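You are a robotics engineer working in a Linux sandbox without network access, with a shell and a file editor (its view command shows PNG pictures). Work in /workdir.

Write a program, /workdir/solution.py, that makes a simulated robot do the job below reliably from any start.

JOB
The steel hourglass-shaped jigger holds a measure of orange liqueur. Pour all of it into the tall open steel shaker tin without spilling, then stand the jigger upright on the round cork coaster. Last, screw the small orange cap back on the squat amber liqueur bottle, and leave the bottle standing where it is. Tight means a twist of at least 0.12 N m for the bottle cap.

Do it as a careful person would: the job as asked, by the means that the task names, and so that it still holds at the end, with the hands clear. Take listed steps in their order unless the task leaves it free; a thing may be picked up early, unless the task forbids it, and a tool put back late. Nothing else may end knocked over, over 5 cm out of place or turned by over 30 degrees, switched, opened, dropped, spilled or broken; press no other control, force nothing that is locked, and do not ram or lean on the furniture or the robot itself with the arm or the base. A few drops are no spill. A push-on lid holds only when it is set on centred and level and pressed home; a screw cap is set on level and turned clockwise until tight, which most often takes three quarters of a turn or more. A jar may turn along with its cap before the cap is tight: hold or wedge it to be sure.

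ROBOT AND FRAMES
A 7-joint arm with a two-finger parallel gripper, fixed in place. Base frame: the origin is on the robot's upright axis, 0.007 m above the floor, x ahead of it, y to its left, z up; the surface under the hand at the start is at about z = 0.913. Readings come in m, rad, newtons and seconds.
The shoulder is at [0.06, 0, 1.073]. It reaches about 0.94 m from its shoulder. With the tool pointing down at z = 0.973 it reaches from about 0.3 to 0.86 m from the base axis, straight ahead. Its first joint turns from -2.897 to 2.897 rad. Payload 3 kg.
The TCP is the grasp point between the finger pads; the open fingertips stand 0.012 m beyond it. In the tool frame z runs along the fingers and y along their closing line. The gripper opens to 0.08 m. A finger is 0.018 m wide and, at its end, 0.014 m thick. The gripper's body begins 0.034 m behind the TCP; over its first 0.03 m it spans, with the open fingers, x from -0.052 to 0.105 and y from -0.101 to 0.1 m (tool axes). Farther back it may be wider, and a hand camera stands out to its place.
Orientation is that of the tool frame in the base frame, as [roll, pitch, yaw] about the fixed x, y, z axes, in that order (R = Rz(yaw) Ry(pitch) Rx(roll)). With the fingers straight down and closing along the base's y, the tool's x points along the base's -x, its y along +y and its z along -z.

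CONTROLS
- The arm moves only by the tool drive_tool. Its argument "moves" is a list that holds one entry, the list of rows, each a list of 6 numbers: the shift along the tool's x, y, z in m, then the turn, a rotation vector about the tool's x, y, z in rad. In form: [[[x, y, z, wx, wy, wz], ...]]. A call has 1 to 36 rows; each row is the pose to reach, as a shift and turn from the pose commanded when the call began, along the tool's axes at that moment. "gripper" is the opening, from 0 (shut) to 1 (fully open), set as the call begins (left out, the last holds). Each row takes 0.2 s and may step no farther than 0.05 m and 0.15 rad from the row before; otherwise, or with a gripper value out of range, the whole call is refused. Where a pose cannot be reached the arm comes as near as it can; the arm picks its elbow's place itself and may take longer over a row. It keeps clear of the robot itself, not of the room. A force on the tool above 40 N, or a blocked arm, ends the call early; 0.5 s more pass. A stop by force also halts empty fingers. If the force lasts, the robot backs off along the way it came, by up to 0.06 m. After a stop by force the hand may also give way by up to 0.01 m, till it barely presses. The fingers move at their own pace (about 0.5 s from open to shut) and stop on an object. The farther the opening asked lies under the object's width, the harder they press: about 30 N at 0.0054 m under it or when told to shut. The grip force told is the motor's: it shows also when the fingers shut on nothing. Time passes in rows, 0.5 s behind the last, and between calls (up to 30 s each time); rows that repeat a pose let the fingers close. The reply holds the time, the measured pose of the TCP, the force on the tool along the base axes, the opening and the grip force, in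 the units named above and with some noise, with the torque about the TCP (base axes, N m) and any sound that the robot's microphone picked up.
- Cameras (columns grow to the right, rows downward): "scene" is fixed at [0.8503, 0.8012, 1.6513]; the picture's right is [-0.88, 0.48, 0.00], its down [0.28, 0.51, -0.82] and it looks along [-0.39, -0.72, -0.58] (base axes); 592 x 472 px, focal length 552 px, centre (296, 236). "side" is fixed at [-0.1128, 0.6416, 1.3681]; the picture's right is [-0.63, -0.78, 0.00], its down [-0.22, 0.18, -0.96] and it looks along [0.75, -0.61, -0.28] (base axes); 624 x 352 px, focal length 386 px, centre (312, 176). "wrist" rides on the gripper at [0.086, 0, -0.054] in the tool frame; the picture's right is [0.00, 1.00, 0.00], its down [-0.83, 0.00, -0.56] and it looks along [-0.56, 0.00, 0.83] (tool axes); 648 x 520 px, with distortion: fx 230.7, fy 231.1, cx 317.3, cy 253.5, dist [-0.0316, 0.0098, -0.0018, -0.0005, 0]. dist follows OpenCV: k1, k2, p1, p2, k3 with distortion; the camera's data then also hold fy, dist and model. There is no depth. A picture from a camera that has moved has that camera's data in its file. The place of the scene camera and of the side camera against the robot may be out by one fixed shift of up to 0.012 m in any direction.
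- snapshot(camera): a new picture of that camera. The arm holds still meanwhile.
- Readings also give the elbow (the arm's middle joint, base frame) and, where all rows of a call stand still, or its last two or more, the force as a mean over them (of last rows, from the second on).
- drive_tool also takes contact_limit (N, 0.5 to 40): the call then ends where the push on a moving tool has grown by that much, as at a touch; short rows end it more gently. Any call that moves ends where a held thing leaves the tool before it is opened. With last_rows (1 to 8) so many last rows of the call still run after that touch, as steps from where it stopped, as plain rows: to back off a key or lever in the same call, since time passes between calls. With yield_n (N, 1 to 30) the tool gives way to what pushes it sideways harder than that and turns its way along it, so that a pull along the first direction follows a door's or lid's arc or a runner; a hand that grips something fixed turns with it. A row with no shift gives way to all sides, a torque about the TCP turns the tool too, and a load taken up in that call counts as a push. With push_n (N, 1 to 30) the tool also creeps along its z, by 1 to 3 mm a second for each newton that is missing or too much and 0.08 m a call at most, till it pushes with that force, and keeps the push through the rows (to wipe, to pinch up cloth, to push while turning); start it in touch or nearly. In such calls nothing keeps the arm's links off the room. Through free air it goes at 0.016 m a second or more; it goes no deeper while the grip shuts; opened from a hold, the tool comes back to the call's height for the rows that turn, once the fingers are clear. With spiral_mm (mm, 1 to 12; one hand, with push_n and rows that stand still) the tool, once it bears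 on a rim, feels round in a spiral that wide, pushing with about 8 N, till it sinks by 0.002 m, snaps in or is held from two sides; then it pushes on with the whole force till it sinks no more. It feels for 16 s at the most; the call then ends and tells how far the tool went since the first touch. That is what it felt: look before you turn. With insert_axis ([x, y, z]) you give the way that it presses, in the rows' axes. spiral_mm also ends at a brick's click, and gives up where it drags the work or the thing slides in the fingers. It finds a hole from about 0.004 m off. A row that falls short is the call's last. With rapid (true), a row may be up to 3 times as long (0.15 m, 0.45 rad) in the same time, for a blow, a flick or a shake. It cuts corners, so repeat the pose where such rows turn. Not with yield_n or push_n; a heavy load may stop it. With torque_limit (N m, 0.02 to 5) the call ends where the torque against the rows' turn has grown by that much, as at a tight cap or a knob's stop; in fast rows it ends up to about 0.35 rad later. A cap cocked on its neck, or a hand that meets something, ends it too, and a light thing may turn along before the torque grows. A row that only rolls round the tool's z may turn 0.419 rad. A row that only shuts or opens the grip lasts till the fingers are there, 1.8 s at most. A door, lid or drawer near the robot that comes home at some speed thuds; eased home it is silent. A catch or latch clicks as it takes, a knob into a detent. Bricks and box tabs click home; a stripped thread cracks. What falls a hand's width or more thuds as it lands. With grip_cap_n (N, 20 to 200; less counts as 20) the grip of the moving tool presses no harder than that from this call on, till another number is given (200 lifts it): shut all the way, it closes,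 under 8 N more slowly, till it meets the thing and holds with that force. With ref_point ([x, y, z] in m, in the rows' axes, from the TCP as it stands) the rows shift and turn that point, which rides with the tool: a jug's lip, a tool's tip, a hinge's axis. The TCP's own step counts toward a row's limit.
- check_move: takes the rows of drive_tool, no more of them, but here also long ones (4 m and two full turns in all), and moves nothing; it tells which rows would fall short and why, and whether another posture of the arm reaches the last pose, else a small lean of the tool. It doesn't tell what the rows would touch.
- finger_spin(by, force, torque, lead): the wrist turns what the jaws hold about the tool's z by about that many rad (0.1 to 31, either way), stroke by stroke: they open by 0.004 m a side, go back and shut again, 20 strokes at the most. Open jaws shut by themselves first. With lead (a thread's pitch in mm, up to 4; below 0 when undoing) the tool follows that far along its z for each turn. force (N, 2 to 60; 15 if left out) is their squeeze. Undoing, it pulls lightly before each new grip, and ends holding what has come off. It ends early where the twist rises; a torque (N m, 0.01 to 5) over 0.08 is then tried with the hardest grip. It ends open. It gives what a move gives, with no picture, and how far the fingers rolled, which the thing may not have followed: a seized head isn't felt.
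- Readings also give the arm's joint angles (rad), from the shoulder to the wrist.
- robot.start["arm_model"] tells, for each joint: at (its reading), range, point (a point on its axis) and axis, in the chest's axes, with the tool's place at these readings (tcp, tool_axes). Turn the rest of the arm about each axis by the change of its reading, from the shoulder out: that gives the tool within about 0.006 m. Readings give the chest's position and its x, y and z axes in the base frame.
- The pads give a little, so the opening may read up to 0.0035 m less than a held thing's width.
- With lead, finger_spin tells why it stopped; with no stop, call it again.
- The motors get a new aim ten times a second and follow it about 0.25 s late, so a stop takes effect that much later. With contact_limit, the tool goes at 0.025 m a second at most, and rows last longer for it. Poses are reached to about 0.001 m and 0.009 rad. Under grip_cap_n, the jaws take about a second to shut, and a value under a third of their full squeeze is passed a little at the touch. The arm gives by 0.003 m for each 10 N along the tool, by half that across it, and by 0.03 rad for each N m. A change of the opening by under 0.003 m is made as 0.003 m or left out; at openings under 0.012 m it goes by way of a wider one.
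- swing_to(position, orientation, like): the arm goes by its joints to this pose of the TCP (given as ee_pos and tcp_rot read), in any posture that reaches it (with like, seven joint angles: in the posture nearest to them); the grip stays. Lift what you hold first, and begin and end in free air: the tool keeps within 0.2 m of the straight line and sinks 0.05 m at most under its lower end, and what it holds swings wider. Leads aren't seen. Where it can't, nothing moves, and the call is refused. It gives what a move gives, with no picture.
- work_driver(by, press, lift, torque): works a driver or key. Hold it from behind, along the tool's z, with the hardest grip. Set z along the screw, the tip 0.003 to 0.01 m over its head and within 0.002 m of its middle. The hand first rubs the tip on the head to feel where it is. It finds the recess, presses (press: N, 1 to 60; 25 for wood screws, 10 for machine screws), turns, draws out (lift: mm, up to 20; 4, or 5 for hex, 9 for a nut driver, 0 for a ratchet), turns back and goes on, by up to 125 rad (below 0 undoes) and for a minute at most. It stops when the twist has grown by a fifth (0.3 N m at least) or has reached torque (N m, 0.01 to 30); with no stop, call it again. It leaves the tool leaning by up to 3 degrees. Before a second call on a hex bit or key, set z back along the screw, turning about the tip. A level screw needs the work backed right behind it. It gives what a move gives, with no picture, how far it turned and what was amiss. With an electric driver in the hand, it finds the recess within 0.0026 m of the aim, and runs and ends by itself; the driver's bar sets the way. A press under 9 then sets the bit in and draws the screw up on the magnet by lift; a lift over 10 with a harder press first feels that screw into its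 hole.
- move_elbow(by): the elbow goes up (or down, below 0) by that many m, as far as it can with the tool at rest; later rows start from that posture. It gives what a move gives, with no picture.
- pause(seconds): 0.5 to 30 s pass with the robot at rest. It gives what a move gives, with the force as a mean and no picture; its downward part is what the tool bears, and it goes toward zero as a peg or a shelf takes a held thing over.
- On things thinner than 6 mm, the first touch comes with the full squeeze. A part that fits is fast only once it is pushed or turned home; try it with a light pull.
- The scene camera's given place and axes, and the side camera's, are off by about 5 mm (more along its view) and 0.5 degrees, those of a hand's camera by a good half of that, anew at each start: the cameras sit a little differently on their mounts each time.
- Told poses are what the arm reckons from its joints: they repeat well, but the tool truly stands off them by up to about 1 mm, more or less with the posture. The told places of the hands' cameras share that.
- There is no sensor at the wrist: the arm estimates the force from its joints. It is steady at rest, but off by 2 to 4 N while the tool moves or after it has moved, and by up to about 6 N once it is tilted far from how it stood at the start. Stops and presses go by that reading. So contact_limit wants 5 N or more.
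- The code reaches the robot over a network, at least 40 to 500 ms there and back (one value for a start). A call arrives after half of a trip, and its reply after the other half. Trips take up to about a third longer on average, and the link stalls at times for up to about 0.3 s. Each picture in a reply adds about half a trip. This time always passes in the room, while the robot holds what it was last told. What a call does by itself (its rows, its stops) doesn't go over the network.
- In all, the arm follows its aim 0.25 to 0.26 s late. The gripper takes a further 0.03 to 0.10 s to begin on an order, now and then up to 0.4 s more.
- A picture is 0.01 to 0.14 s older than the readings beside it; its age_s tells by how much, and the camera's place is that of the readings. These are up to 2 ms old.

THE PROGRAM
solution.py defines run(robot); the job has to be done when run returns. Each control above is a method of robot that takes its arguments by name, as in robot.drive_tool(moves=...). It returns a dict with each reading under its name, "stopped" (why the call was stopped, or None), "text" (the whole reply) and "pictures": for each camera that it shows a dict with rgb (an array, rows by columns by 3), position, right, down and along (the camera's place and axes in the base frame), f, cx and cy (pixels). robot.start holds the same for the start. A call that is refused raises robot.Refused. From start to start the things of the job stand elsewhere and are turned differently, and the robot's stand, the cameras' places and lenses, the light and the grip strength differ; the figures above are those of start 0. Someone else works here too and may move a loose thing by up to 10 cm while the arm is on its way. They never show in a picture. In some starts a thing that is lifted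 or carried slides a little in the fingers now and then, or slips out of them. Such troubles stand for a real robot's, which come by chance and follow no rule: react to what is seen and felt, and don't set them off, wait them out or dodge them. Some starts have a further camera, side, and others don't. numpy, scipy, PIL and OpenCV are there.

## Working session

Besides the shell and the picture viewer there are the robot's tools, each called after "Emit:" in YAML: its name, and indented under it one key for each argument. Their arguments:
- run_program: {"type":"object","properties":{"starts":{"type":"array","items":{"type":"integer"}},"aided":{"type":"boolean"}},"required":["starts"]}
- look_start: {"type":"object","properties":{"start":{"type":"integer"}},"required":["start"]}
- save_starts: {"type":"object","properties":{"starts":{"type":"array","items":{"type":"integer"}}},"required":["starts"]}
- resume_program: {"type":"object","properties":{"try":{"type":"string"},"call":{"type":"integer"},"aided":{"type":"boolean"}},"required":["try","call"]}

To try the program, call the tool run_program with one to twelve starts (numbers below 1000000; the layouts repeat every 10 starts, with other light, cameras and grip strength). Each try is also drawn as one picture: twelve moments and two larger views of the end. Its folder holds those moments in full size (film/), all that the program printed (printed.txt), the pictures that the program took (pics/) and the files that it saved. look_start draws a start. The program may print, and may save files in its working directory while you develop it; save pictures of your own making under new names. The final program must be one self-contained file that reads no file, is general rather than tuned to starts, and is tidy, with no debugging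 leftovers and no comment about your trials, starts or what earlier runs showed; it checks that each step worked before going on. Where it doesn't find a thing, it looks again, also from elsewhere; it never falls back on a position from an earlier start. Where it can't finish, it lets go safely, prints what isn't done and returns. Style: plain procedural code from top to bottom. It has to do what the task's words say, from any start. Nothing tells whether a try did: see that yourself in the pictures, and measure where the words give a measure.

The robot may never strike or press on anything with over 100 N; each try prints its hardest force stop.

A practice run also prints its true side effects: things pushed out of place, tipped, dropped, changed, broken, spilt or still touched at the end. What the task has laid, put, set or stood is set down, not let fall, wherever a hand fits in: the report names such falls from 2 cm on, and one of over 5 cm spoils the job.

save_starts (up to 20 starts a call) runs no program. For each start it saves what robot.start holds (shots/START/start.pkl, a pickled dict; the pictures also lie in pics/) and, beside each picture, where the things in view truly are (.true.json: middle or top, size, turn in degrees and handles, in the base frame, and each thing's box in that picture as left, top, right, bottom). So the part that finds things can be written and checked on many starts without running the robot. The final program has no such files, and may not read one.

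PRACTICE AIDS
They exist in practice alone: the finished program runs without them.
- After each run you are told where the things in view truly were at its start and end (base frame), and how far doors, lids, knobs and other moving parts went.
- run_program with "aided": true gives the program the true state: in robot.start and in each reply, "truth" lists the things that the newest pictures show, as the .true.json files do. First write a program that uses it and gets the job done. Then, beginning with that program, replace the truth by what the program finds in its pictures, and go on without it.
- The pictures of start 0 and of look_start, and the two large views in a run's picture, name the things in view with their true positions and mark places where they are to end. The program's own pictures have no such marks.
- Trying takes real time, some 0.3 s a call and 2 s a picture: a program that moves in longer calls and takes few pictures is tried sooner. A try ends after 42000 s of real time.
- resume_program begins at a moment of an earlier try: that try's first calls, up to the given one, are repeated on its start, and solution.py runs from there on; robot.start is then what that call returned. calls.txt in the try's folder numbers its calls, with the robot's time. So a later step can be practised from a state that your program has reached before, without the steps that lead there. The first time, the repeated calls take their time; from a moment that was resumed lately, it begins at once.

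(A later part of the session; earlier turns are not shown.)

```bash
cd /workdir && cat dev/parts/70_look*
```

```text
# ---------------------------------------------------------------- looking

THINGS = ("coaster", "tin", "bottle", "mezcal", "cap", "strainer", "martini", "martini 2", "jigger", "pint")
# The dark lines round the inside of the jigger: their radii, their heights, and how high they seem under liqueur.
MARK_RADII = np.array([0.0213, 0.019, 0.0166, 0.0136, 0.0073])
MARKS_EMPTY = np.array([0.1215, 0.1153, 0.1082, 0.0983, 0.0785])
MARKS_FULL = np.array([0.1215, 0.1153, 0.1088, 0.102, 0.0855])


def snapshot(job):
    job["picture"] = make_view(job["robot"].snapshot(camera="wrist")["pictures"]["wrist"])
    return job["picture"]


def look(job):
    return hand_view(job, snapshot(job), job["now"]["opening"], job["hold"])


def go_up(job):
    """Rise to cruising height."""
    for _ in range(4):
        if tool(job)[0][2] > job["counter"] + CRUISE - 0.02:
            return
        for posture in route_up(job, joints_now(job))[1] or []:
            travel(job, *forward(job["arm"], posture)[:2])
            if strayed(job, posture):
                break
    raise RuntimeError("there is no clear way up")


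def overview(job, azimuth, steep):
    """A picture from cruising height: from over the things if steep, else from the robot's side of them."""
    radius, pitch, roll = (0.6, 0.9, 0.0) if steep else (0.46, 1.5, np.pi)
    pos = job["arm"]["points"][0] + radius * level(azimuth)
    pos[2] = job["counter"] + CRUISE
    swing(job, postures_for(job, pos, hand(azimuth, pitch, roll))[0])
    return snapshot(job)


def calibrate(job, pictures):
    """Set the camera's mount and the counter's height from pictures with open, empty fingers."""
    job["mount"], job["things"] = mount_error(pictures), {}
    views = [hand_view(job, picture, 0.08) for picture in pictures]
    job["colour"] = counter_colour(views)
    find(job, "coaster", views, leeway=0.02)
    if job["things"]:
        job["things"]["coaster"] = refine(job, "coaster", job["things"]["coaster"], views, 0.003, 0.02)
        job["counter"] = job["things"]["coaster"][2]
        for name in ("tin", "bottle", "mezcal"):
            find(job, name, views, leeway=0.005)
        fit_together(job, views)


def forget(job, name):
    del job["things"][name]
    job["fallen"].pop(name, None)


def find_all(job, views):
    """Keep the things that the views show standing in their places, and search for all others."""
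    for name in list(job["things"]):
        place = job["things"][name] = refine(job, name, job["things"][name], views, 0.004, 0.00003)
        if name == "cap" or name in job["fallen"] or not is_like(name, *likeness(job, name, place, views)[:2]):
            note(job, "gone", name, likeness(job, name, place, views))
            forget(job, name)
    for name in THINGS:
        handled = job["mapped"] and (name == "cap" or name == "jigger" and not job["full"])
        if name not in job["things"] and not handled:
            find(job, name, views)
    if job["mapped"] and job["things"]:
        if "jigger" not in job["things"]:
            find_jigger(job, views)
        find_cap(job, views)
    elif job["things"]:
        map_counter(job, views)
        job["mapped"] = True


def survey(job, wanted):
    """Look over the whole counter, and again from other places as long as a wanted thing is missing."""
    go_up(job)
    job["brush"], job["lost"] = 0.0, None
    sweep = [-0.1, 0.4, 0.9, 1.4][::1 if bearing(job, tool(job)[0]) < 0.65 else -1]
    pictures = [overview(job, azimuth, False) for azimuth in sweep]
    for steep, azimuths in ((True, 0.65 + 0.72 * (np.array(sweep[::-1]) - 0.65)), (True, [-0.4, -0.1, 0.3, 0.65, 1.0, 1.4]),
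                            (False, [1.15, 0.65, 0.15, -0.5])):
        pictures += [overview(job, azimuth, steep) for azimuth in azimuths]
        if not job["mapped"]:
            calibrate(job, pictures)
        if job["things"]:
            find_all(job, [hand_view(job, picture, 0.08) for picture in pictures])
        note(job, "things", job["things"], job["counter"])
        if all(name in job["things"] for name in wanted):
            return


def jigger_marks(pose, eye, full):
    """Points and directions of the lines inside the jigger that the eye sees through its mouth."""
    frame, heights = frame_along(pose["axis"]), MARKS_FULL if full else MARKS_EMPTY
    eye = (eye - pose["foot"]) @ frame
    mark, angle = choices(np.arange(len(heights)), np.arange(36) * np.pi / 18)
    points = heights[mark, None] * UP + MARK_RADII[mark, None] * level(angle)
    at_mouth = points + (eye - points) * (heights[0] - points[:, 2:]) / (eye[2] - points[:, 2:])
    shown = norm(at_mouth[:, :2]) < MARK_RADII[0] + np.where(mark, -0.001, 0.001)
    return points[shown] @ frame.T + pose["foot"], level(angle + np.pi / 2)[shown] @ frame.T


def close_views(job, blur):
    """The newest picture as two views in the tool frame, one of its edges and one of its dark lines."""
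    view = remount(job["picture"], MOUNT, MOUNT_AXES, job["mount"])
    return (dict(view, field=edge_field(edge_tensor(view["rgb"], 0.6 * blur))),
            dict(view, field=line_field(view["rgb"], blur)))


def hold_match(views, hold, full, shifts=np.zeros((1, 3))):
    """How well a hold matches the close views, for each shift of it."""
    agree, seen = edge_support(views[0], *posed_contour(hold["name"], hold["foot"], hold["axis"], views[0]["pos"]), shifts)
    if hold["name"] == "jigger":
        marks = edge_support(views[1], *jigger_marks(hold, views[1]["pos"], full), shifts)
        agree, seen = agree + marks[0], seen + marks[1]
    return agree / (seen + 0.15 * seen.max() + 15)


def slid(hold, shift, angle):
    """A hold shifted, and turned about the fingers' closing line."""
    rot = turn([0, angle, 0])
    return dict(hold, foot=PAD + shift + rot @ (hold["foot"] - PAD), axis=rot @ hold["axis"])


def measure_hold(job):
    """How the held thing sits in the fingers by the newest picture. It is as before, unless that is clearly wrong."""
    hold = old = job["hold"]
    for blur, scope, steps, aside, angles in ((1.8, 0.008, 29, [0], np.linspace(-0.36, 0.36, 19)),
                                              (1.2, 0.0012, 9, [-0.0004, 0, 0.0004], np.linspace(-0.06, 0.06, 13)),
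                                              (1.2, 0.0003, 5, [-0.00015, 0, 0.00015], np.linspace(-0.012, 0.012, 7))):
        views, trials = close_views(job, blur), []
        shifts = np.stack(choices(np.linspace(-scope, scope, steps), aside, np.linspace(-scope, scope, steps)), 1)
        for angle in angles:
            turned = slid(hold, 0, angle)
            merit = hold_match(views, turned, job["full"], shifts) - 10 * norm(shifts)
            merit -= 0.2 * norm(turned["axis"] - old["axis"])
            trials.append((merit.max(), slid(hold, shifts[np.argmax(merit)], angle)))
        hold = max(trials, key=lambda trial: trial[0])[1]
    match, old_match = (hold_match(views, each, job["full"])[0] for each in (hold, old))
    note(job, "hold", hold["name"], hold["foot"], hold["axis"], match, old_match, hold_match(views, hold, not job["full"])[0], job["now"]["opening"])
    return hold if match > max(0.2, old_match + 0.07) else old


def grips(job, hold):
    """Whether the fingers squeeze, and stand as wide as the thing that they are meant to hold."""
    return abs(job["now"]["opening"] - hold["width"]) < 0.006 and job["now"]["grasp_force"] > 3


def check_hold(job):
    """Feel and see that the held thing is still in the fingers, and enter how it sits there now."""
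    if not grips(job, job["hold"]):
        raise RuntimeError(f"the {job['hold']['name']} is not in the fingers")
    snapshot(job)
    job["hold"] = measure_hold(job)
    return hand_view(job, job["picture"], job["now"]["opening"], job["hold"])


def shows(job, name, view):
    """Whether enough of a thing's outline lies open in a view to judge it by."""
    return likeness(job, name, job["things"][name], [view])[2] > 30


def watch(job, name):
    """A new view, in which the load and, unless it is hidden, the named thing are seen to be in their places."""
    view = check_hold(job) if job["hold"] else look(job)
    if name not in job["things"] or not shows(job, name, view):
        return view
    here = refine(job, name, job["things"][name], [view], 0.008)
    edges, colours, _ = likeness(job, name, here, [view])
    note(job, "watch", name, here, *likeness(job, name, here, [view]))
    if edges > 0.68 or colours > 0.85 and norm(view["pos"] - here) > 0.4:
        return view
    there = refine(job, name, rough_place(job, name, here, [view], MOVED, 111), [view], 0.006)
    edges_there, colours, seen = likeness(job, name, there, [view])
    better = edges_there > max(edges, 0.27) + 0.08 and seen > 30 and is_like(name, edges_there, 1.5 * colours)
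    if better and norm(there - here) > 0.005 and vacant(job, name, there):
        job["things"][name] = there
        raise RuntimeError(f"the {name} has moved")
    if edges < 0.8 * LEAST_LIKENESS[name][0]:
        job["lost"] = name
        raise RuntimeError(f"the {name} is not where it was")
    return view


def locate(job, name, views, leeway=0.0003, scope=0.008):
    """Enter the place at which the views show a thing, and give how far that is from its former one."""
    old = job["things"][name]
    job["things"][name] = refine(job, name, old, views, scope, leeway)
    if name in job["fallen"]:
        enter_pose(job, name, job["things"][name], job["fallen"][name], views)
    note(job, "shift", name, job["things"][name], job["things"][name] - old, axis_of(job, name))
    return job["things"][name] - old
```

```bash
cd /workdir && cat dev/parts/80_job* dev/parts/85_run*; cat dev/f_move.py
```

```text
# ---------------------------------------------------------------- handling

TIGHT = 0.12    # twist of a tight cap, N m
PRESS = 18      # N down on the cap, so that the bottle holds on the counter against that twist


def regripped(pos, rot, old, new):
    """The tool poses that put a thing, held as new, where the given poses put it when held as old."""
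    slide = hand(0.0, pitch_of(old)).T @ hand(0.0, pitch_of(new))
    return pos + rot @ (old["foot"] - slide @ new["foot"]), rot @ slide


def come_down(job, name, stops):
    """Follow a route from cruising height down to a thing, watching it. Gives the views on the way."""
    go_up(job)
    swing(job, stops[0])
    set_jaws(job, OPEN)
    views = [watch(job, name)]
    for posture in stops[1:]:
        pos, rot = forward(job["arm"], posture)[:2]
        if np.isinf(path_cost(job, joints_now(job), *between(*tool(job), pos[None], rot, 16), OPEN, target=name)[0][0]):
            raise RuntimeError(f"there is no clear way down to the {name}")
        for pose in zip(*between(*tool(job), pos, rot, int(apart(*tool(job), pos, rot) / 0.1) + 1)):
            travel(job, *pose)
            views.append(watch(job, name))
    return views


def grasp(job, name, stops):
    """Come onto a thing by a route, steering by the hand camera, and close the fingers on it."""
    views = come_down(job, name, stops)
    axis, planned = axis_of(job, name), forward(job["arm"], stops[-1])[1]
    for share in (0.4, 0.0, 0.0):
        locate(job, name, views[-3:], 0.002)
        rot = turn(np.cross(axis, axis_of(job, name))) @ planned
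        pos = grip_point(job, name, rot)
        pos += max(0, 0.0015 - finger_height(job, pos, rot)) * UP
        if not glide(job, pos + share * (stand_off(pos, rot) - pos), rot, speed=0.06, contact_limit=15):
            raise RuntimeError(f"the hand was held up at the {name}")
        views.append(watch(job, name))
    set_jaws(job, grip_of(job, name, rot)[1] + 0.01)
    set_jaws(job, 0, 6, grip_cap_n=60)
    hold = hold_of(job, name, *tool(job))
    if not grips(job, hold):
        raise RuntimeError(f"the fingers missed the {name}")
    job["hold"] = hold
    forget(job, name)
    check_hold(job)


def lift(job):
    pos, rot = tool(job)
    if not glide(job, pos + LIFT * UP, rot, speed=0.05):
        raise RuntimeError(f"the {job['hold']['name']} was not lifted")


def take(job, name, target):
    """Pick a thing up in a grip that suits the work at the target. If none does, put it down handier first."""
    for purpose, brush in ((target, 0.0), ("counter", 0.0), ("counter", 0.006), ("counter", 0.012)):
        job["brush"] = brush
        stops = plan_grip(job, name, purpose)
        if stops:
            break
    else:
        raise RuntimeError(f"there is no clear way to take the {name}")
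    grasp(job, name, stops)
    lift(job)
    if purpose != target:
        put_aside(job)
        raise RuntimeError(f"the {name} was awkward to take and has been put down anew")


def sighting(job, target):
    """Check the load and its target. Gives the new view in a list, or an empty list if it does not show the target."""
    view = watch(job, target)
    return [view] if target in THINGS and shows(job, target, view) else []


def carry(job, target):
    """Bring the held thing over the target, seeing it on the way. Gives the path of the work there and the last views."""
    if target == job["lost"]:
        put_aside(job)
        raise RuntimeError(f"the {target} has to be looked for with an empty hand")
    views = sighting(job, target)
    for _ in range(8):
        hold = job["hold"]
        if job["full"]:
            travel(job, tool(job)[0], uprighted(hold, tool(job)[1]))
        goals = work_goals(job, hold, target)
        seen = views and norm(views[-1]["pos"] - job["things"][target] - height_of(target) * UP) < 0.3
        cost, stops, goal = plan_route(job, joints_now(job), goals, hold, sight=target in THINGS and not seen)
        note(job, "carry", target, cost, [forward(job["arm"], s)[0] for s in stops or []])
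        if np.isinf(cost):
            break
        for posture in stops:
            travel(job, *regripped(*forward(job["arm"], posture)[:2], hold, job["hold"]))
            views += sighting(job, target)
            steady = norm(job["hold"]["axis"] - hold["axis"]) < 0.08
            if not steady or strayed(job, posture):
                break
        pos, rot = regripped(goals["pos"][goal], goals["rot"][goal], hold, job["hold"])
        arrived = posture is stops[-1] and steady and (views or target == "counter")
        if arrived and follow(job["arm"], joints_now(job), pos[None], rot[None])[1][0] > 0.03:
            return pos, rot, views[-3:]
    if target != "counter":
        put_aside(job)
    raise RuntimeError(f"there is no clear way to the {target} with this grip")


def set_down(job, pos, rot):
    """Lower the held thing till it rests, with the tool at about this pose. Then let go and draw back."""
    for _ in range(4):
        hold = job["hold"]
        travel(job, pos + 0.009 * UP, rot)
        check_hold(job)
        pos, rot = regripped(pos, rot, hold, job["hold"])
        if norm(job["hold"]["axis"] - hold["axis"]) < 0.04:
            break
    if not touch_down(job, pos - 0.014 * UP, rot):
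        raise RuntimeError(f"nothing bears the {hold['name']}")
    note(job, "touched", tool(job)[0] - pos)
    for _ in range(4):
        set_jaws(job, job["now"]["opening"] + 0.0032, 2)
    set_jaws(job, OPEN)
    job["hold"], job["things"][hold["name"]] = None, pos + rot @ job["hold"]["foot"]
    glide(job, stand_off(pos, rot), rot, speed=0.08)


def put_aside(job):
    name = job["hold"]["name"]
    pos, rot, _ = carry(job, "counter")
    set_down(job, pos[1], rot[1])
    forget(job, name)


def pour_liqueur(job):
    if job["full"] and "jigger" in job["fallen"]:
        job["full"], job["spilt"] = False, True
    if not job["full"]:
        return
    if not job["hold"]:
        take(job, "jigger", "tin")
    for _ in range(2):
        pos, rot, views = carry(job, "tin")
        hold = job["hold"]
        pos = pos + locate(job, "tin", views)
        travel(job, pos[1], rot[1])
        pos, rot = regripped(pos + locate(job, "tin", views + [watch(job, "tin")]), rot, hold, job["hold"])
        travel(job, pos[1], rot[1])
        send(job, pos[2:], rot[2:])
        job["now"] = job["robot"].pause(seconds=3)
        tilt = np.arccos(UP @ tool(job)[1] @ job["hold"]["axis"])
        back = np.arange(max(1, np.argmin(angle_between(rot, tool(job)[1]))), 0, -1)
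        travel(job, pos[back[0]], rot[back[0]])
        job["full"] = job["full"] and tilt < np.radians(100)
        send(job, pos[back], rot[back])
        check_hold(job)
        if job["full"]:
            raise RuntimeError("the jigger was not tipped far enough to run empty")
        if hold_match(close_views(job, 1.2), job["hold"], False) > hold_match(close_views(job, 1.2), job["hold"], True):
            return


def on_coaster(job):
    places = [job["things"][name] for name in ("jigger", "coaster") if name in job["things"] and name not in job["fallen"]]
    return len(places) == 2 and norm(places[0] - places[1]) < 0.022


def stand_jigger(job):
    if not job["hold"]:
        take(job, "jigger", "coaster")
    pos, rot, views = carry(job, "coaster")
    set_down(job, pos[1] + locate(job, "coaster", views), rot[1])
    locate(job, "jigger", [look(job)], scope=0.018)
    watch(job, "jigger")
    locate(job, "coaster", [watch(job, "coaster")])
    if not on_coaster(job):
        raise RuntimeError("the jigger stands off the middle of the coaster")


def set_cap_on(job):
    """Lower the level cap onto the neck. Where it lands on the rim, try again on a widening spiral."""
    views = carry(job, "bottle")[2]
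    locate(job, "bottle", views, 0.001)
    for count in range(30):
        offset = np.sqrt(count) * np.array([0.0013, 0.0009]) * level(2.4 * (count - 1))[:2]
        for height in (0.02, 0.005):
            rot = uprighted(job["hold"], tool(job)[1])
            pos = neck_of(job) - rot @ job["hold"]["foot"] + offset @ [np.cross(rot[:, 1], UP), rot[:, 1]]
            glide(job, pos + height * UP, rot, speed=0.04)
            if height > 0.01:
                view = watch(job, "bottle")
                if not count:
                    locate(job, "bottle", views[-2:] + [view], 0.001)
        touch_down(job, pos - (SET_ON + 0.012) * UP, rot)
        note(job, "sunk", tool(job)[0] - pos)
        if pos[2] - tool(job)[0][2] > SET_ON - 0.005:
            check_hold(job)
            return
    raise RuntimeError("the cap does not go onto the neck")


def turn_cap(job, angle, rows, press):
    """Turn the gripped cap clockwise while pressing it down. Gives the twist that is read at the end."""
    (pos, rot), centre = tool(job), job["things"]["cap"]
    turns = yaw(-angle * np.arange(1, rows + 1) / rows)
    if not send(job, centre + turns @ (pos - centre), turns @ rot, push_n=press, insert_axis=(-UP @ rot).tolist()):
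        raise RuntimeError("the hand was held up in turning the cap")
    return (job["now"]["ft_torque"] + np.cross(tool(job)[0] - centre, job["now"]["contact_force"]))[2]


def feel_twist(job, press):
    """The twist that the cap takes. It is rocked a little, so that the offset of the readings drops out."""
    twists = []
    for count, least in ((2, 0.5 * TIGHT), (4, 0.75 * TIGHT), (8, TIGHT)):
        twists += [(-turn_cap(job, -0.04, 3, press) + turn_cap(job, 0.04, 3, press)) / 2 for _ in range(count)]
        if np.mean(twists) < least:
            break
    return np.mean(twists)


def tighten_cap(job):
    """Turn the cap stroke by stroke till it is felt to be very tight once, or tight three times."""
    pos, rot = tool(job)
    job["things"]["cap"], job["hold"] = pos + rot @ job["hold"]["foot"], None
    press, firmness = PRESS, 0
    while job["strokes"] < 30:
        turn_cap(job, 0, 6, press)
        parts = 1 if job["strokes"] < 8 else 3
        for _ in range(parts):
            turn_cap(job, STROKE / parts, 9 // parts, press)
            twist = feel_twist(job, press)
            note(job, "twist", job["strokes"], twist)
            firmness += int(twist > TIGHT) + 2 * int(twist > 1.4 * TIGHT)
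            if firmness >= 3:
                break
        job["strokes"] += 1
        set_jaws(job, REGRIP)
        job["things"]["cap"] = job["things"]["cap"] - THREAD * STROKE / (2 * np.pi) * UP
        glide(job, grip_point(job, "cap", rot) + 0.01 * UP, rot)
        locate(job, "cap", [watch(job, "cap")])
        note(job, "cap", tool(job)[0] - grip_point(job, "cap", rot))
        if firmness >= 3:
            break
        glide(job, grip_point(job, "cap", rot), rot)
        press = min(30, PRESS + job["now"]["contact_force"][2])  # on top of what the free hand reads
        set_jaws(job, 0, 6)
    set_jaws(job, REGRIP)
    glide(job, tool(job)[0] + 0.05 * UP, rot, speed=0.08)
    if firmness < 3:
        raise RuntimeError("the cap does not get tight")


# ---------------------------------------------------------------- the job

def cap_bottle(job):
    if not job["hold"] and job["things"]["cap"][2] > job["counter"] + 0.1:
        grasp(job, "cap", plan_regrip(job))
        if not job["strokes"]:
            lift(job)
    elif not job["hold"]:
        job["strokes"] = 0
        take(job, "cap", "bottle")
    if not job["strokes"]:
        set_cap_on(job)
    tighten_cap(job)


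STEPS = [(pour_liqueur, ("jigger", "tin", "coaster"), "the liqueur is not poured into the tin"),
         (stand_jigger, ("jigger", "coaster"), "the jigger does not stand on the coaster"),
         (cap_bottle, ("cap", "bottle"), "the cap is not tight on the bottle")]


def take_stock(job):
    """After a trouble: let things come to rest, and open the fingers unless they still hold their load."""
    job["now"] = job["robot"].pause(seconds=2)
    if job["hold"] and not grips(job, job["hold"]):
        job["hold"], job["spilt"] = None, job["spilt"] or job["full"]
    if not job["hold"]:
        set_jaws(job, 0.08)


def attempt(job, action, tries):
    """Try an action till it gets through without trouble."""
    for _ in range(tries):
        try:
            return action(job)
        except (RuntimeError, job["robot"].Refused) as trouble:
            print(f"Trouble: {trouble}.")
            note(job, "TROUBLE", str(trouble))
            take_stock(job)


def work(job):
    """Do the steps that are left, in their order."""
    surveyed = False
    while job["steps"]:
        if not job["hold"] and (job["fallen"] or not surveyed):
            survey(job, [name for _, names, _ in job["steps"] for name in names])
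            surveyed = True
        if STEPS[1] not in job["steps"] and not on_coaster(job):
            job["steps"].insert(int(bool(job["hold"])), STEPS[1])
        step, names, _ = job["steps"][0]
        missing = [name for name in names if name not in job["things"]]
        if missing and not job["hold"]:
            raise RuntimeError(f"the {missing[0]} is not found")
        step(job)
        job["steps"].pop(0)


def withdraw(job):
    if job["hold"]:
        put_aside(job)
    go_up(job)


def run(robot):
    job = {
        "robot": robot, "now": robot.start, "arm": read_arm(robot.start), "dice": np.random.default_rng(0),
        "tables": {kind: distance_table(outline) for kind, outline in OUTLINE.items()},
        "mapped": False, "counter": 0.92, "edge": np.ones((1, 1)), "clutter": np.ones((1, 1)),  # till the survey
        "things": {},  # the place of each known thing
        "fallen": {},  # the axis of each thing that is not upright
        "lost": None,  # the thing that was missed in its place
        "hold": None,  # name, foot, axis and width of what is in the fingers, in the tool frame
        "brush": 0.0,  # how far the hand may brush the neighbours of a thing in a tight spot
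        "full": True, "spilt": False, "strokes": 0, "steps": list(STEPS)}
    note(job, "begin")
    attempt(job, work, 12)
    attempt(job, withdraw, 3)
    left = [text for _, _, text in job["steps"]]
    if job["spilt"]:
        left.append("the full jigger slipped or fell, so liqueur may be spilt")
    print("Not done: " + "; ".join(left) + "." if left else "Done.")

# practice harness: shifts the belief of things after the first survey
real_take=take; FAKED=[]
def shift_belief(job,name,g):
    for _ in range(200):
        p=job['things'][name]+g.uniform(.03,.1)*level(g.uniform(0,7))
        if room_at(without(job,name),p)>OUTLINE[name][0][1]+.02: break
    note(job,'FAKE',name,job['things'][name],p); job['things'][name]=p
def take(job,name,target):
    if name not in FAKED:
        FAKED.append(name); g=np.random.default_rng(int(job['counter']*1e7)+len(FAKED))
        shift_belief(job,str(g.choice(['jigger','tin','coaster'] if name=='jigger' else ['cap','bottle'])),g)
    return real_take(job,name,target)
```

Emit:
run_program:
  starts: [62,65,68,73,76,79]
  aided: true

```text
start 62: the program ran to its end; ended at 1135 s after 466 calls; force stops 0; side effects: jigger tipped; jigger on the floor; jigger was dropped, not set down; picture: runs/031_start62/film.png
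truly, at the start (base frame, m): jigger middle [0.656, 0.132, 0.989], turned 29.0 degrees; shaker tin middle [0.683, 0.297, 1.011], turned -41.0 degrees; coaster top [0.472, 0.363, 0.934], turned -136.0 degrees; orange liqueur bottle middle [0.784, 0.18, 1.037], turned -81.0 degrees
truly, at the end (base frame, m): jigger middle [0.232, 0.1, 0.053], turned -114.0 degrees; shaker tin middle [0.683, 0.297, 1.011], turned -41.0 degrees; coaster top [0.478, 0.38, 0.934], turned -137.0 degrees; orange liqueur bottle middle [0.784, 0.18, 1.037], turned -81.0 degrees
Trouble: practice drop.
Trouble: the jigger is not where it was.
Trouble: the jigger is not where it was.
Trouble: the jigger has moved.
Trouble: the jigger is not found.
Trouble: the jigger has moved.
Trouble: the jigger is not where it was.
Trouble: the jigger has moved.
Trouble: the jigger is not where it was.
Trouble: the jigger has moved.
Trouble: the jigger is not where it was.
Trouble: the jigger is not where it was.
Not done: the jigger does not stand on the coaster; the cap is not tight on the bottle.

start 65: the program ran to its end; ended at 753 s after 380 calls; force stops 0; side effects: liqueur/cap tipped; picture: runs/031_start65/film.png
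truly, at the start (base frame, m): jigger middle [0.682, 0.095, 0.972], turned 61.0 degrees; shaker tin middle [0.769, 0.387, 0.994], turned -26.0 degrees; coaster top [0.458, 0.318, 0.917], turned -27.0 degrees; orange liqueur bottle middle [0.836, 0.238, 1.02], turned -68.0 degrees; bottle pourer middle [0.878, 0.074, 1.284], turned -133.0 degrees
truly, at the end (base frame, m): jigger middle [0.458, 0.318, 0.978], turned 132.0 degrees; shaker tin middle [0.769, 0.387, 0.994], turned -26.0 degrees; coaster top [0.458, 0.318, 0.917], turned -27.0 degrees; orange liqueur bottle middle [0.836, 0.238, 1.02], turned -68.0 degrees; bottle pourer middle [0.878, 0.074, 1.284], turned -133.0 degrees; mezcal bottle middle [0.878, 0.074, 1.086], turned -133.0 degrees
Trouble: practice drop.
Trouble: practice drop.
Trouble: there is no clear way to take the cap.
Trouble: there is no clear way to take the cap.
Trouble: there is no clear way to take the cap.
Trouble: there is no clear way to take the cap.
Trouble: there is no clear way to take the cap.
Trouble: there is no clear way to take the cap.
Trouble: there is no clear way to take the cap.
Trouble: there is no clear way to take the cap.
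Trouble: there is no clear way to take the cap.
Trouble: there is no clear way to take the cap.
Not done: the cap is not tight on the bottle.

start 68: the program ran to its end; ended at 1072 s after 594 calls; force stops 0; side effects: none; picture: runs/031_start68/film.png
truly, at the start (base frame, m): jigger middle [0.535, 0.398, 0.986], turned -47.0 degrees; shaker tin middle [0.785, 0.224, 1.008], turned 128.0 degrees; coaster top [0.427, 0.343, 0.931], turned -145.0 degrees; orange liqueur bottle middle [0.727, 0.049, 1.034], turned -41.0 degrees; martini glass middle [0.362, 0.501, 1.008], turned 121.0 degrees; garnish board middle [0.165, 0.525, 0.948], turned 143.0 degrees; egg middle [0.207, 0.557, 0.961], turned -17.0 degrees; terracotta dish middle [0.281, 0.584, 0.961], turned 141.0 degrees
truly, at the end (base frame, m): jigger middle [0.428, 0.342, 0.992], turned -127.0 degrees; shaker tin middle [0.785, 0.224, 1.008], turned 128.0 degrees; coaster top [0.427, 0.343, 0.931], turned -145.0 degrees; orange liqueur bottle middle [0.728, 0.05, 1.034], turned -39.0 degrees; bottle cap middle [0.728, 0.05, 1.135], turned 20.0 degrees; bottle pourer middle [0.881, 0.133, 1.298], turned -129.0 degrees
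Trouble: practice drop.
Trouble: practice drop.
Done.

start 73: the program ran to its end; ended at 1077 s after 615 calls; force stops 0; side effects: none; picture: runs/031_start73/film.png
truly, at the start (base frame, m): jigger middle [0.636, 0.067, 0.98], turned -145.0 degrees; shaker tin middle [0.853, 0.293, 1.002], turned -165.0 degrees; coaster top [0.468, 0.213, 0.925], turned -84.0 degrees; orange liqueur bottle middle [0.735, -0.056, 1.028], turned 113.0 degrees; martini glass middle [0.379, 0.425, 1.001], turned 116.0 degrees; shaker cap middle [0.585, 0.395, 1.004], turned 136.0 degrees; martini glass middle [0.456, 0.512, 1.001], turned -64.0 degrees
truly, at the end (base frame, m): jigger middle [0.467, 0.215, 0.986], turned 168.0 degrees; shaker tin middle [0.853, 0.293, 1.002], turned -165.0 degrees; coaster top [0.468, 0.213, 0.925], turned -84.0 degrees; orange liqueur bottle middle [0.735, -0.056, 1.028], turned 114.0 degrees; bottle cap middle [0.735, -0.056, 1.128], turned 20.0 degrees; bottle pourer middle [0.868, 0.019, 1.292], turned -134.0 degrees
Trouble: practice drop.
Trouble: stopped in row 6: the held thing left the tool.
Trouble: practice drop.
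Done.

start 76: the program ran to its end; ended at 1211 s after 737 calls; force stops 0; side effects: none; picture: runs/031_start76/film.png
truly, at the start (base frame, m): jigger middle [0.553, 0.247, 0.978], turned -129.0 degrees; shaker tin middle [0.773, 0.473, 1.0], turned -1.0 degrees; coaster top [0.494, 0.353, 0.923], turned 32.0 degrees; orange liqueur bottle middle [0.768, 0.042, 1.026], turned 143.0 degrees; bottle pourer middle [0.924, 0.134, 1.29], turned -128.0 degrees
truly, at the end (base frame, m): jigger middle [0.494, 0.353, 0.984], turned 173.0 degrees; shaker tin middle [0.773, 0.473, 1.0], turned -1.0 degrees; coaster top [0.494, 0.353, 0.923], turned 32.0 degrees; orange liqueur bottle middle [0.768, 0.041, 1.026], turned 133.0 degrees; bottle pourer middle [0.924, 0.134, 1.29], turned -128.0 degrees; bottle cap middle [0.768, 0.041, 1.127], turned 82.0 degrees; mezcal bottle middle [0.924, 0.134, 1.092], turned -128.0 degrees
Trouble: practice drop.
Trouble: the jigger is not in the fingers.
Trouble: stopped in row 6: the held thing left the tool.
Trouble: the cap was awkward to take and has been put down anew.
Done.

start 79: the program ran to its end; ended at 849 s after 564 calls; force stops 0; side effects: none; picture: runs/031_start79/film.png
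truly, at the start (base frame, m): jigger middle [0.484, 0.145, 0.975], turned -32.0 degrees; shaker tin middle [0.74, 0.225, 0.997], turned -35.0 degrees; coaster top [0.466, 0.319, 0.92], turned 123.0 degrees; orange liqueur bottle middle [0.715, -0.017, 1.023], turned 68.0 degrees
truly, at the end (base frame, m): jigger middle [0.467, 0.318, 0.981], turned -2.0 degrees; shaker tin middle [0.74, 0.225, 0.997], turned -35.0 degrees; coaster top [0.466, 0.319, 0.92], turned 123.0 degrees; orange liqueur bottle middle [0.714, -0.017, 1.023], turned 67.0 degrees; bottle cap middle [0.714, -0.017, 1.124], turned 143.0 degrees; bottle pourer middle [0.836, 0.049, 1.287], turned -133.0 degrees
Trouble: practice drop.
Trouble: practice drop.
Done.
```

```bash
cd /workdir && grep -v "^ " runs/031_start62/notes.txt | grep -n -A400 DROPPED | grep -E "DROPPED|TROUBLE|rest|watch|STOPPED|gone|shift|hold" | cut -c1-330 | head -70
```

```text
44:64 t=125 DROPPED [0.4472 0.2947 1.0471] 
45-64 t=125 TROUBLE practice drop 
46-88 t=160 gone cap (0.75 0.92 700.00) 
47-88 t=160 rest jigger ((0.14 ([ 1.1043 -0.2557  0.9268] [0. 0. 1.])) (0.12 ([1.0656 0.0857 0.9271] [0. 0. 1.])) (0.10 ([0.12   0.7114 0.9269] [0. 0. 1.])) (0.10 ([0.4311 0.3352 0.9487] [0.1305 0.9914 0.    ]))) 
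48-88 t=160 rest cap ((0.90 [0. 0. 1.] [0.705  0.3815 0.94  ]) (0.46 [ 0.342  -0.9397  0.    ] [0.4775 0.42   0.94  ]) (0.36 [ 0.342  -0.9397  0.    ] [0.4985 0.413  0.94  ]) (0.53 [0.9848 0.1736 0.    ] [0.684  0.3815 0.94  ]) (0.32 [ 0.766  -0.6428  0.    ] [0.4565 0.4165 0.94  ]) (0.23 [-1.  0.  0.] [0.516  0.4025 0.94  ]) (0
50-100 t=194 gone cap (0.74 0.92 1088.00) 
51-100 t=194 rest jigger ((0.15 ([0.1116 0.7209 0.927 ] [0. 0. 1.])) (0.11 ([0.5492 0.4298 0.9487] [-0.2588 -0.9659  0.    ])) (0.10 ([0.5414 0.4348 0.9487] [-0.1305 -0.9914  0.    ])) (0.0992 ([0.5533 0.4272 0.9487] [-0.3827 -0.9239  0.    ]))) 
52-100 t=194 rest cap ((0.92 [0. 0. 1.] [0.705  0.3815 0.94  ]) (0.47 [ 0.1736 -0.9848  0.    ] [0.481 0.42  0.94 ]) (0.38 [ 0.1736 -0.9848  0.    ] [0.4985 0.4095 0.94  ]) (0.36 [ 0.766  -0.6428  0.    ] [0.46   0.4165 0.94  ]) (0.60 [-0.342   0.9397  0.    ] [0.103 0.882 0.94 ]) (0.54 [0.9848 0.1736 0.    ] [0.684  0.3815 0.94
54-110 t=238 gone cap (0.72 0.90 1369.00) 
55-110 t=238 rest jigger ((0.27 ([0.0979 0.7345 0.9266] [0. 0. 1.])) (0.14 ([0.2791 0.5323 0.9268] [0. 0. 1.])) (0.13 ([0.0861 0.6882 0.927 ] [0. 0. 1.])) (0.11 ([0.5492 0.4298 0.9487] [-0.2588 -0.9659  0.    ]))) 
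56-110 t=238 rest cap ((0.91 [0. 0. 1.] [0.705 0.385 0.94 ]) (0.48 [ 0.342  -0.9397  0.    ] [0.4775 0.42   0.94  ]) (0.37 [ 0.342  -0.9397  0.    ] [0.4985 0.413  0.94  ]) (0.56 [0.9848 0.1736 0.    ] [0.684  0.3815 0.94  ]) (0.61 [-0.342   0.9397  0.    ] [0.103 0.882 0.94 ]) (0.32 [ 0.766  -0.6428  0.    ] [0.4565 0.4165 0.94
61-116 t=278 watch jigger [0.0956 0.7382 0.9235] 0.16 0.50 164.00 TRUE [0.233, 0.099, 0.053] 116
62-116 t=278 TROUBLE the jigger is not where it was 
63-136 t=304 gone cap (0.72 0.93 710.00) 
64-136 t=304 rest cap ((0.90 [0. 0. 1.] [0.705  0.3815 0.94  ]) (0.46 [ 0.342  -0.9397  0.    ] [0.4775 0.42   0.94  ]) (0.37 [ 0.342  -0.9397  0.    ] [0.4985 0.413  0.94  ]) (0.53 [0.9848 0.1736 0.    ] [0.684  0.3815 0.94  ]) (0.60 [-0.342   0.9397  0.    ] [0.103 0.882 0.94 ]) (0.17 [-0. -0. -1.] [0.5125 0.3955 0.94  ]) (0.3
69-141 t=327 watch jigger [0.0961 0.7382 0.9235] 0.13 0.50 163.00 TRUE [0.233, 0.099, 0.053] 115
70-141 t=327 TROUBLE the jigger is not where it was 
71-161 t=353 gone cap (0.73 0.92 703.00) 
72-161 t=353 rest cap ((0.90 [0. 0. 1.] [0.705  0.3815 0.94  ]) (0.46 [-0.766  -0.6428  0.    ] [0.481 0.42  0.94 ]) (0.32 [ 0.1736 -0.9848  0.    ] [0.502 0.413 0.94 ]) (0.53 [0.9397 0.342  0.    ] [0.684  0.3815 0.94  ]) (0.36 [ 0.6428 -0.766   0.    ] [0.46   0.4165 0.94  ]) (0.16 [-0. -0. -1.] [0.5125 0.3955 0.94  ]) (0.60 [
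77-165 t=373 watch jigger [0.0958 0.737  0.9235] 0.25 0.50 164.00 TRUE [0.232, 0.099, 0.053] 115
78-165 t=373 TROUBLE the jigger has moved 
79-185 t=399 gone jigger (0.0587 0.50 750.28) 
80-185 t=399 gone cap (0.74 0.89 706.00) 
81-185 t=399 rest jigger ((0.11 ([0.5492 0.4298 0.9487] [-0.2588 -0.9659  0.    ])) (0.10 ([0.4311 0.3352 0.9487] [0.1305 0.9914 0.    ])) (0.10 ([0.5414 0.4348 0.9487] [-0.1305 -0.9914  0.    ])) (0.10 ([0.4233 0.3402 0.9487] [0.2588 0.9659 0.    ]))) 
82-185 t=399 rest cap ((0.90 [0. 0. 1.] [0.705  0.3815 0.94  ]) (0.47 [ 0.5   -0.866  0.   ] [0.4775 0.42   0.94  ]) (0.38 [ 0.342  -0.9397  0.    ] [0.4985 0.413  0.94  ]) (0.53 [0.9848 0.1736 0.    ] [0.684  0.3815 0.94  ]) (0.24 [-0.1736 -0.9848  0.    ] [0.516  0.4025 0.94  ]) (0.31 [ 0.766  -0.6428  0.    ] [0.4565 0.413  0
84-199 t=437 gone cap (0.74 0.91 1089.00) 
85-199 t=437 rest jigger ((0.15 ([0.1102 0.7219 0.927 ] [0. 0. 1.])) (0.13 ([ 1.1003 -0.2448  0.9268] [0. 0. 1.])) (0.12 ([0.5045 0.168  0.9268] [0. 0. 1.])) (0.11 ([0.5492 0.4298 0.9487] [-0.2588 -0.9659  0.    ]))) 
86-199 t=437 rest cap ((0.92 [0. 0. 1.] [0.705  0.3815 0.94  ]) (0.49 [ 0.342  -0.9397  0.    ] [0.4775 0.42   0.94  ]) (0.39 [-0. -1.  0.] [0.4985 0.413  0.94  ]) (0.60 [-0.342   0.9397  0.    ] [0.103 0.882 0.94 ]) (0.16 [-0.342  -0.9397  0.    ] [0.509  0.3955 0.94  ]) (0.54 [0.9848 0.1736 0.    ] [0.684  0.3815 0.94  ]) (0.3
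88-209 t=480 gone cap (0.71 0.88 1372.00) 
89-209 t=480 rest jigger ((0.15 ([0.2794 0.5315 0.9267] [0. 0. 1.])) (0.14 ([0.0853 0.6862 0.9268] [0. 0. 1.])) (0.14 ([0.11   0.7214 0.9269] [0. 0. 1.])) (0.13 ([ 1.1042 -0.2587  0.9264] [0. 0. 1.]))) 
90-209 t=480 rest cap ((0.92 [0. 0. 1.] [0.705  0.3815 0.94  ]) (0.48 [ 0.342  -0.9397  0.    ] [0.4775 0.42   0.94  ]) (0.38 [ 0.1736 -0.9848  0.    ] [0.4985 0.413  0.94  ]) (0.56 [0.9848 0.1736 0.    ] [0.684  0.3815 0.94  ]) (0.61 [-0.342   0.9397  0.    ] [0.103 0.882 0.94 ]) (0.16 [-0.342  -0.9397  0.    ] [0.509  0.3955 0
92-209 t=480 TROUBLE the jigger is not found 
93-229 t=536 gone cap (0.73 0.89 710.00) 
94-229 t=536 rest jigger ((0.13 ([0.088  0.6895 0.927 ] [0. 0. 1.])) (0.11 ([1.0667 0.0852 0.9272] [0. 0. 1.])) (0.10 ([0.4346 0.3352 0.9487] [0.1305 0.9914 0.    ])) (0.10 ([0.4233 0.3402 0.9487] [0.2588 0.9659 0.    ]))) 
95-229 t=536 rest cap ((0.90 [0. 0. 1.] [0.705  0.3815 0.94  ]) (0.46 [ 0.342  -0.9397  0.    ] [0.4775 0.42   0.94  ]) (0.37 [ 0.342  -0.9397  0.    ] [0.4985 0.413  0.94  ]) (0.53 [0.9397 0.342  0.    ] [0.684 0.378 0.94 ]) (0.22 [-0.342  -0.9397  0.    ] [0.516 0.399 0.94 ]) (0.31 [ 0.766  -0.6428  0.    ] [0.4565 0.4165 0.94
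97-241 t=569 gone cap (0.72 0.92 1091.00) 
98-241 t=569 rest jigger ((0.29 ([0.0993 0.7338 0.9271] [0. 0. 1.])) (0.10 ([0.5414 0.4348 0.9487] [-0.1305 -0.9914  0.    ])) (0.10 ([0.5492 0.4333 0.9487] [-0.2588 -0.9659  0.    ])) (0.0979 ([0.466  0.47   0.9487] [ 0.7071 -0.7071  0.    ]))) 
99-241 t=569 rest cap ((0.91 [0. 0. 1.] [0.705  0.3815 0.94  ]) (0.48 [ 0.342  -0.9397  0.    ] [0.4775 0.42   0.94  ]) (0.38 [ 0.1736 -0.9848  0.    ] [0.4985 0.413  0.94  ]) (0.60 [-0.342   0.9397  0.    ] [0.103 0.882 0.94 ]) (0.15 [-0.866 -0.5    0.   ] [0.509  0.3955 0.94  ]) (0.30 [ 0.766  -0.6428  0.    ] [0.4565 0.4165 0
104-245 t=606 watch jigger [0.0957 0.735  0.9274] 0.24 0.50 163.00 TRUE [0.232, 0.099, 0.053] 115
105-247 t=608 watch jigger [0.0976 0.7363 0.9274] 0.27 0.50 163.00 TRUE [0.232, 0.099, 0.053] 115
106-247 t=608 TROUBLE the jigger has moved 
107-268 t=636 gone jigger (0.043 0.50 747.09) 
108-268 t=636 gone cap (0.72 0.91 701.00) 
109-268 t=636 rest jigger ((0.13 ([0.0797 0.691  0.9268] [0. 0. 1.])) (0.11 ([0.5492 0.4298 0.9487] [-0.2588 -0.9659  0.    ])) (0.11 ([0.5414 0.4313 0.9487] [-0.1305 -0.9914  0.    ])) (0.10 ([0.4311 0.3352 0.9487] [0.1305 0.9914 0.    ]))) 
110-268 t=636 rest cap ((0.90 [0. 0. 1.] [0.705  0.3815 0.94  ]) (0.46 [ 0.342  -0.9397  0.    ] [0.481 0.42  0.94 ]) (0.31 [ 0.1736 -0.9848  0.    ] [0.502 0.413 0.94 ]) (0.53 [0.9848 0.1736 0.    ] [0.684  0.3815 0.94  ]) (0.36 [ 0.766  -0.6428  0.    ] [0.46   0.4165 0.94  ]) (0.16 [-0. -0. -1.] [0.5125 0.3955 0.94  ]) (0.57 
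112-282 t=673 gone cap (0.73 0.93 1082.00) 
113-282 t=673 rest jigger ((0.16 ([0.1098 0.7249 0.9265] [0. 0. 1.])) (0.12 ([0.5057 0.1671 0.9269] [0. 0. 1.])) (0.11 ([0.5492 0.4298 0.9487] [-0.2588 -0.9659  0.    ])) (0.11 ([0.5414 0.4313 0.9487] [-0.1305 -0.9914  0.    ]))) 
114-282 t=673 rest cap ((0.92 [0. 0. 1.] [0.705  0.3815 0.94  ]) (0.49 [ 0.342  -0.9397  0.    ] [0.481 0.42  0.94 ]) (0.39 [-0. -1.  0.] [0.4985 0.4095 0.94  ]) (0.36 [ 0.6428 -0.766   0.    ] [0.46   0.4165 0.94  ]) (0.52 [0.9848 0.1736 0.    ] [0.684 0.385 0.94 ]) (0.60 [-0.342   0.9397  0.    ] [0.103 0.882 0.94 ]) (0.24 [-0
116-292 t=716 gone cap (0.71 0.90 1367.00) 
117-292 t=716 rest jigger ((0.26 ([0.0973 0.7346 0.9265] [0. 0. 1.])) (0.15 ([0.2797 0.5327 0.9268] [0. 0. 1.])) (0.13 ([0.0853 0.6867 0.9268] [0. 0. 1.])) (0.11 ([0.2592 0.5523 0.927 ] [0. 0. 1.]))) 
118-292 t=716 rest cap ((0.91 [0. 0. 1.] [0.705 0.385 0.94 ]) (0.48 [ 0.342  -0.9397  0.    ] [0.4775 0.42   0.94  ]) (0.38 [-0. -1.  0.] [0.4985 0.413  0.94  ]) (0.56 [0.9848 0.1736 0.    ] [0.684  0.3815 0.94  ]) (0.14 [-0. -0. -1.] [0.509  0.3955 0.94  ]) (0.32 [ 0.766  -0.6428  0.    ] [0.4565 0.413  0.94  ]) (0.61 [-0.342  
123-297 t=754 watch jigger [0.0955 0.7378 0.9233] 0.17 0.50 163.00 TRUE [0.232, 0.1, 0.053] 115
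124-297 t=754 TROUBLE the jigger is not where it was 
125-317 t=781 gone cap (0.73 0.91 705.00) 
126-317 t=781 rest cap ((0.90 [0. 0. 1.] [0.705  0.3815 0.94  ]) (0.46 [ 0.5   -0.866  0.   ] [0.4775 0.42   0.94  ]) (0.38 [ 0.342  -0.9397  0.    ] [0.4985 0.413  0.94  ]) (0.53 [0.9848 0.1736 0.    ] [0.684  0.3815 0.94  ]) (0.22 [-1.  0.  0.] [0.516 0.399 0.94 ]) (0.57 [-0.342   0.9397  0.    ] [0.103  0.8785 0.94  ]) (0.34 
131-321 t=801 watch jigger [0.0949 0.7371 0.9232] 0.19 0.50 163.00 TRUE [0.232, 0.1, 0.053] 115
132-321 t=801 TROUBLE the jigger has moved 
133-341 t=826 gone jigger (0.0918 0.50 741.09) 
134-341 t=826 gone cap (0.73 0.88 703.00) 
135-341 t=826 rest jigger ((0.13 ([0.0876 0.69   0.9267] [0. 0. 1.])) (0.11 ([0.5492 0.4298 0.9487] [-0.2588 -0.9659  0.    ])) (0.11 ([0.5414 0.4348 0.9487] [-0.1305 -0.9914  0.    ])) (0.11 ([1.069  0.087  0.9271] [0. 0. 1.]))) 
136-341 t=826 rest cap ((0.90 [0. 0. 1.] [0.705  0.3815 0.94  ]) (0.47 [ 0.342  -0.9397  0.    ] [0.481 0.42  0.94 ]) (0.31 [ 0.1736 -0.9848  0.    ] [0.502 0.413 0.94 ]) (0.54 [0.9397 0.342  0.    ] [0.684  0.3815 0.94  ]) (0.33 [ 0.766  -0.6428  0.    ] [0.46 0.42 0.94]) (0.17 [-0. -0. -1.] [0.5125 0.3955 0.94  ]) (0.57 [-0.34
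138-355 t=862 gone cap (0.73 0.90 1088.00) 
139-355 t=862 rest jigger ((0.24 ([0.1039 0.7308 0.9269] [0. 0. 1.])) (0.11 ([0.5492 0.4298 0.9487] [-0.2588 -0.9659  0.    ])) (0.11 ([0.506  0.1664 0.927 ] [0. 0. 1.])) (0.11 ([0.5414 0.4348 0.9487] [-0.1305 -0.9914  0.    ]))) 
140-355 t=862 rest cap ((0.91 [0. 0. 1.] [0.705 0.385 0.94 ]) (0.49 [ 0.342  -0.9397  0.    ] [0.481 0.42  0.94 ]) (0.39 [ 0.1736 -0.9848  0.    ] [0.4985 0.4095 0.94  ]) (0.36 [ 0.766  -0.6428  0.    ] [0.46   0.4165 0.94  ]) (0.60 [-0.342   0.9397  0.    ] [0.103 0.882 0.94 ]) (0.55 [0.9848 0.1736 0.    ] [0.684  0.3815 0.94  
142-365 t=906 gone cap (0.71 0.87 1374.00) 
143-365 t=906 rest jigger ((0.26 ([0.1008 0.7319 0.9267] [0. 0. 1.])) (0.16 ([0.2791 0.5321 0.9269] [0. 0. 1.])) (0.14 ([0.0845 0.6882 0.9269] [0. 0. 1.])) (0.11 ([0.2677 0.5411 0.9266] [0. 0. 1.]))) 
144-365 t=906 rest cap ((0.91 [0. 0. 1.] [0.705 0.385 0.94 ]) (0.48 [ 0.342  -0.9397  0.    ] [0.4775 0.42   0.94  ]) (0.38 [ 0.1736 -0.9848  0.    ] [0.4985 0.413  0.94  ]) (0.56 [0.9848 0.1736 0.    ] [0.684  0.3815 0.94  ]) (0.15 [-0. -0. -1.] [0.509  0.3955 0.94  ]) (0.61 [-0.342   0.9397  0.    ] [0.103 0.882 0.94 ]) (0.32 
149-371 t=946 watch jigger [0.095  0.7366 0.9251] 0.13 0.50 164.00 TRUE [0.232, 0.1, 0.053] 115
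150-371 t=946 TROUBLE the jigger is not where it was 
151-391 t=970 gone cap (0.72 0.90 703.00) 
```

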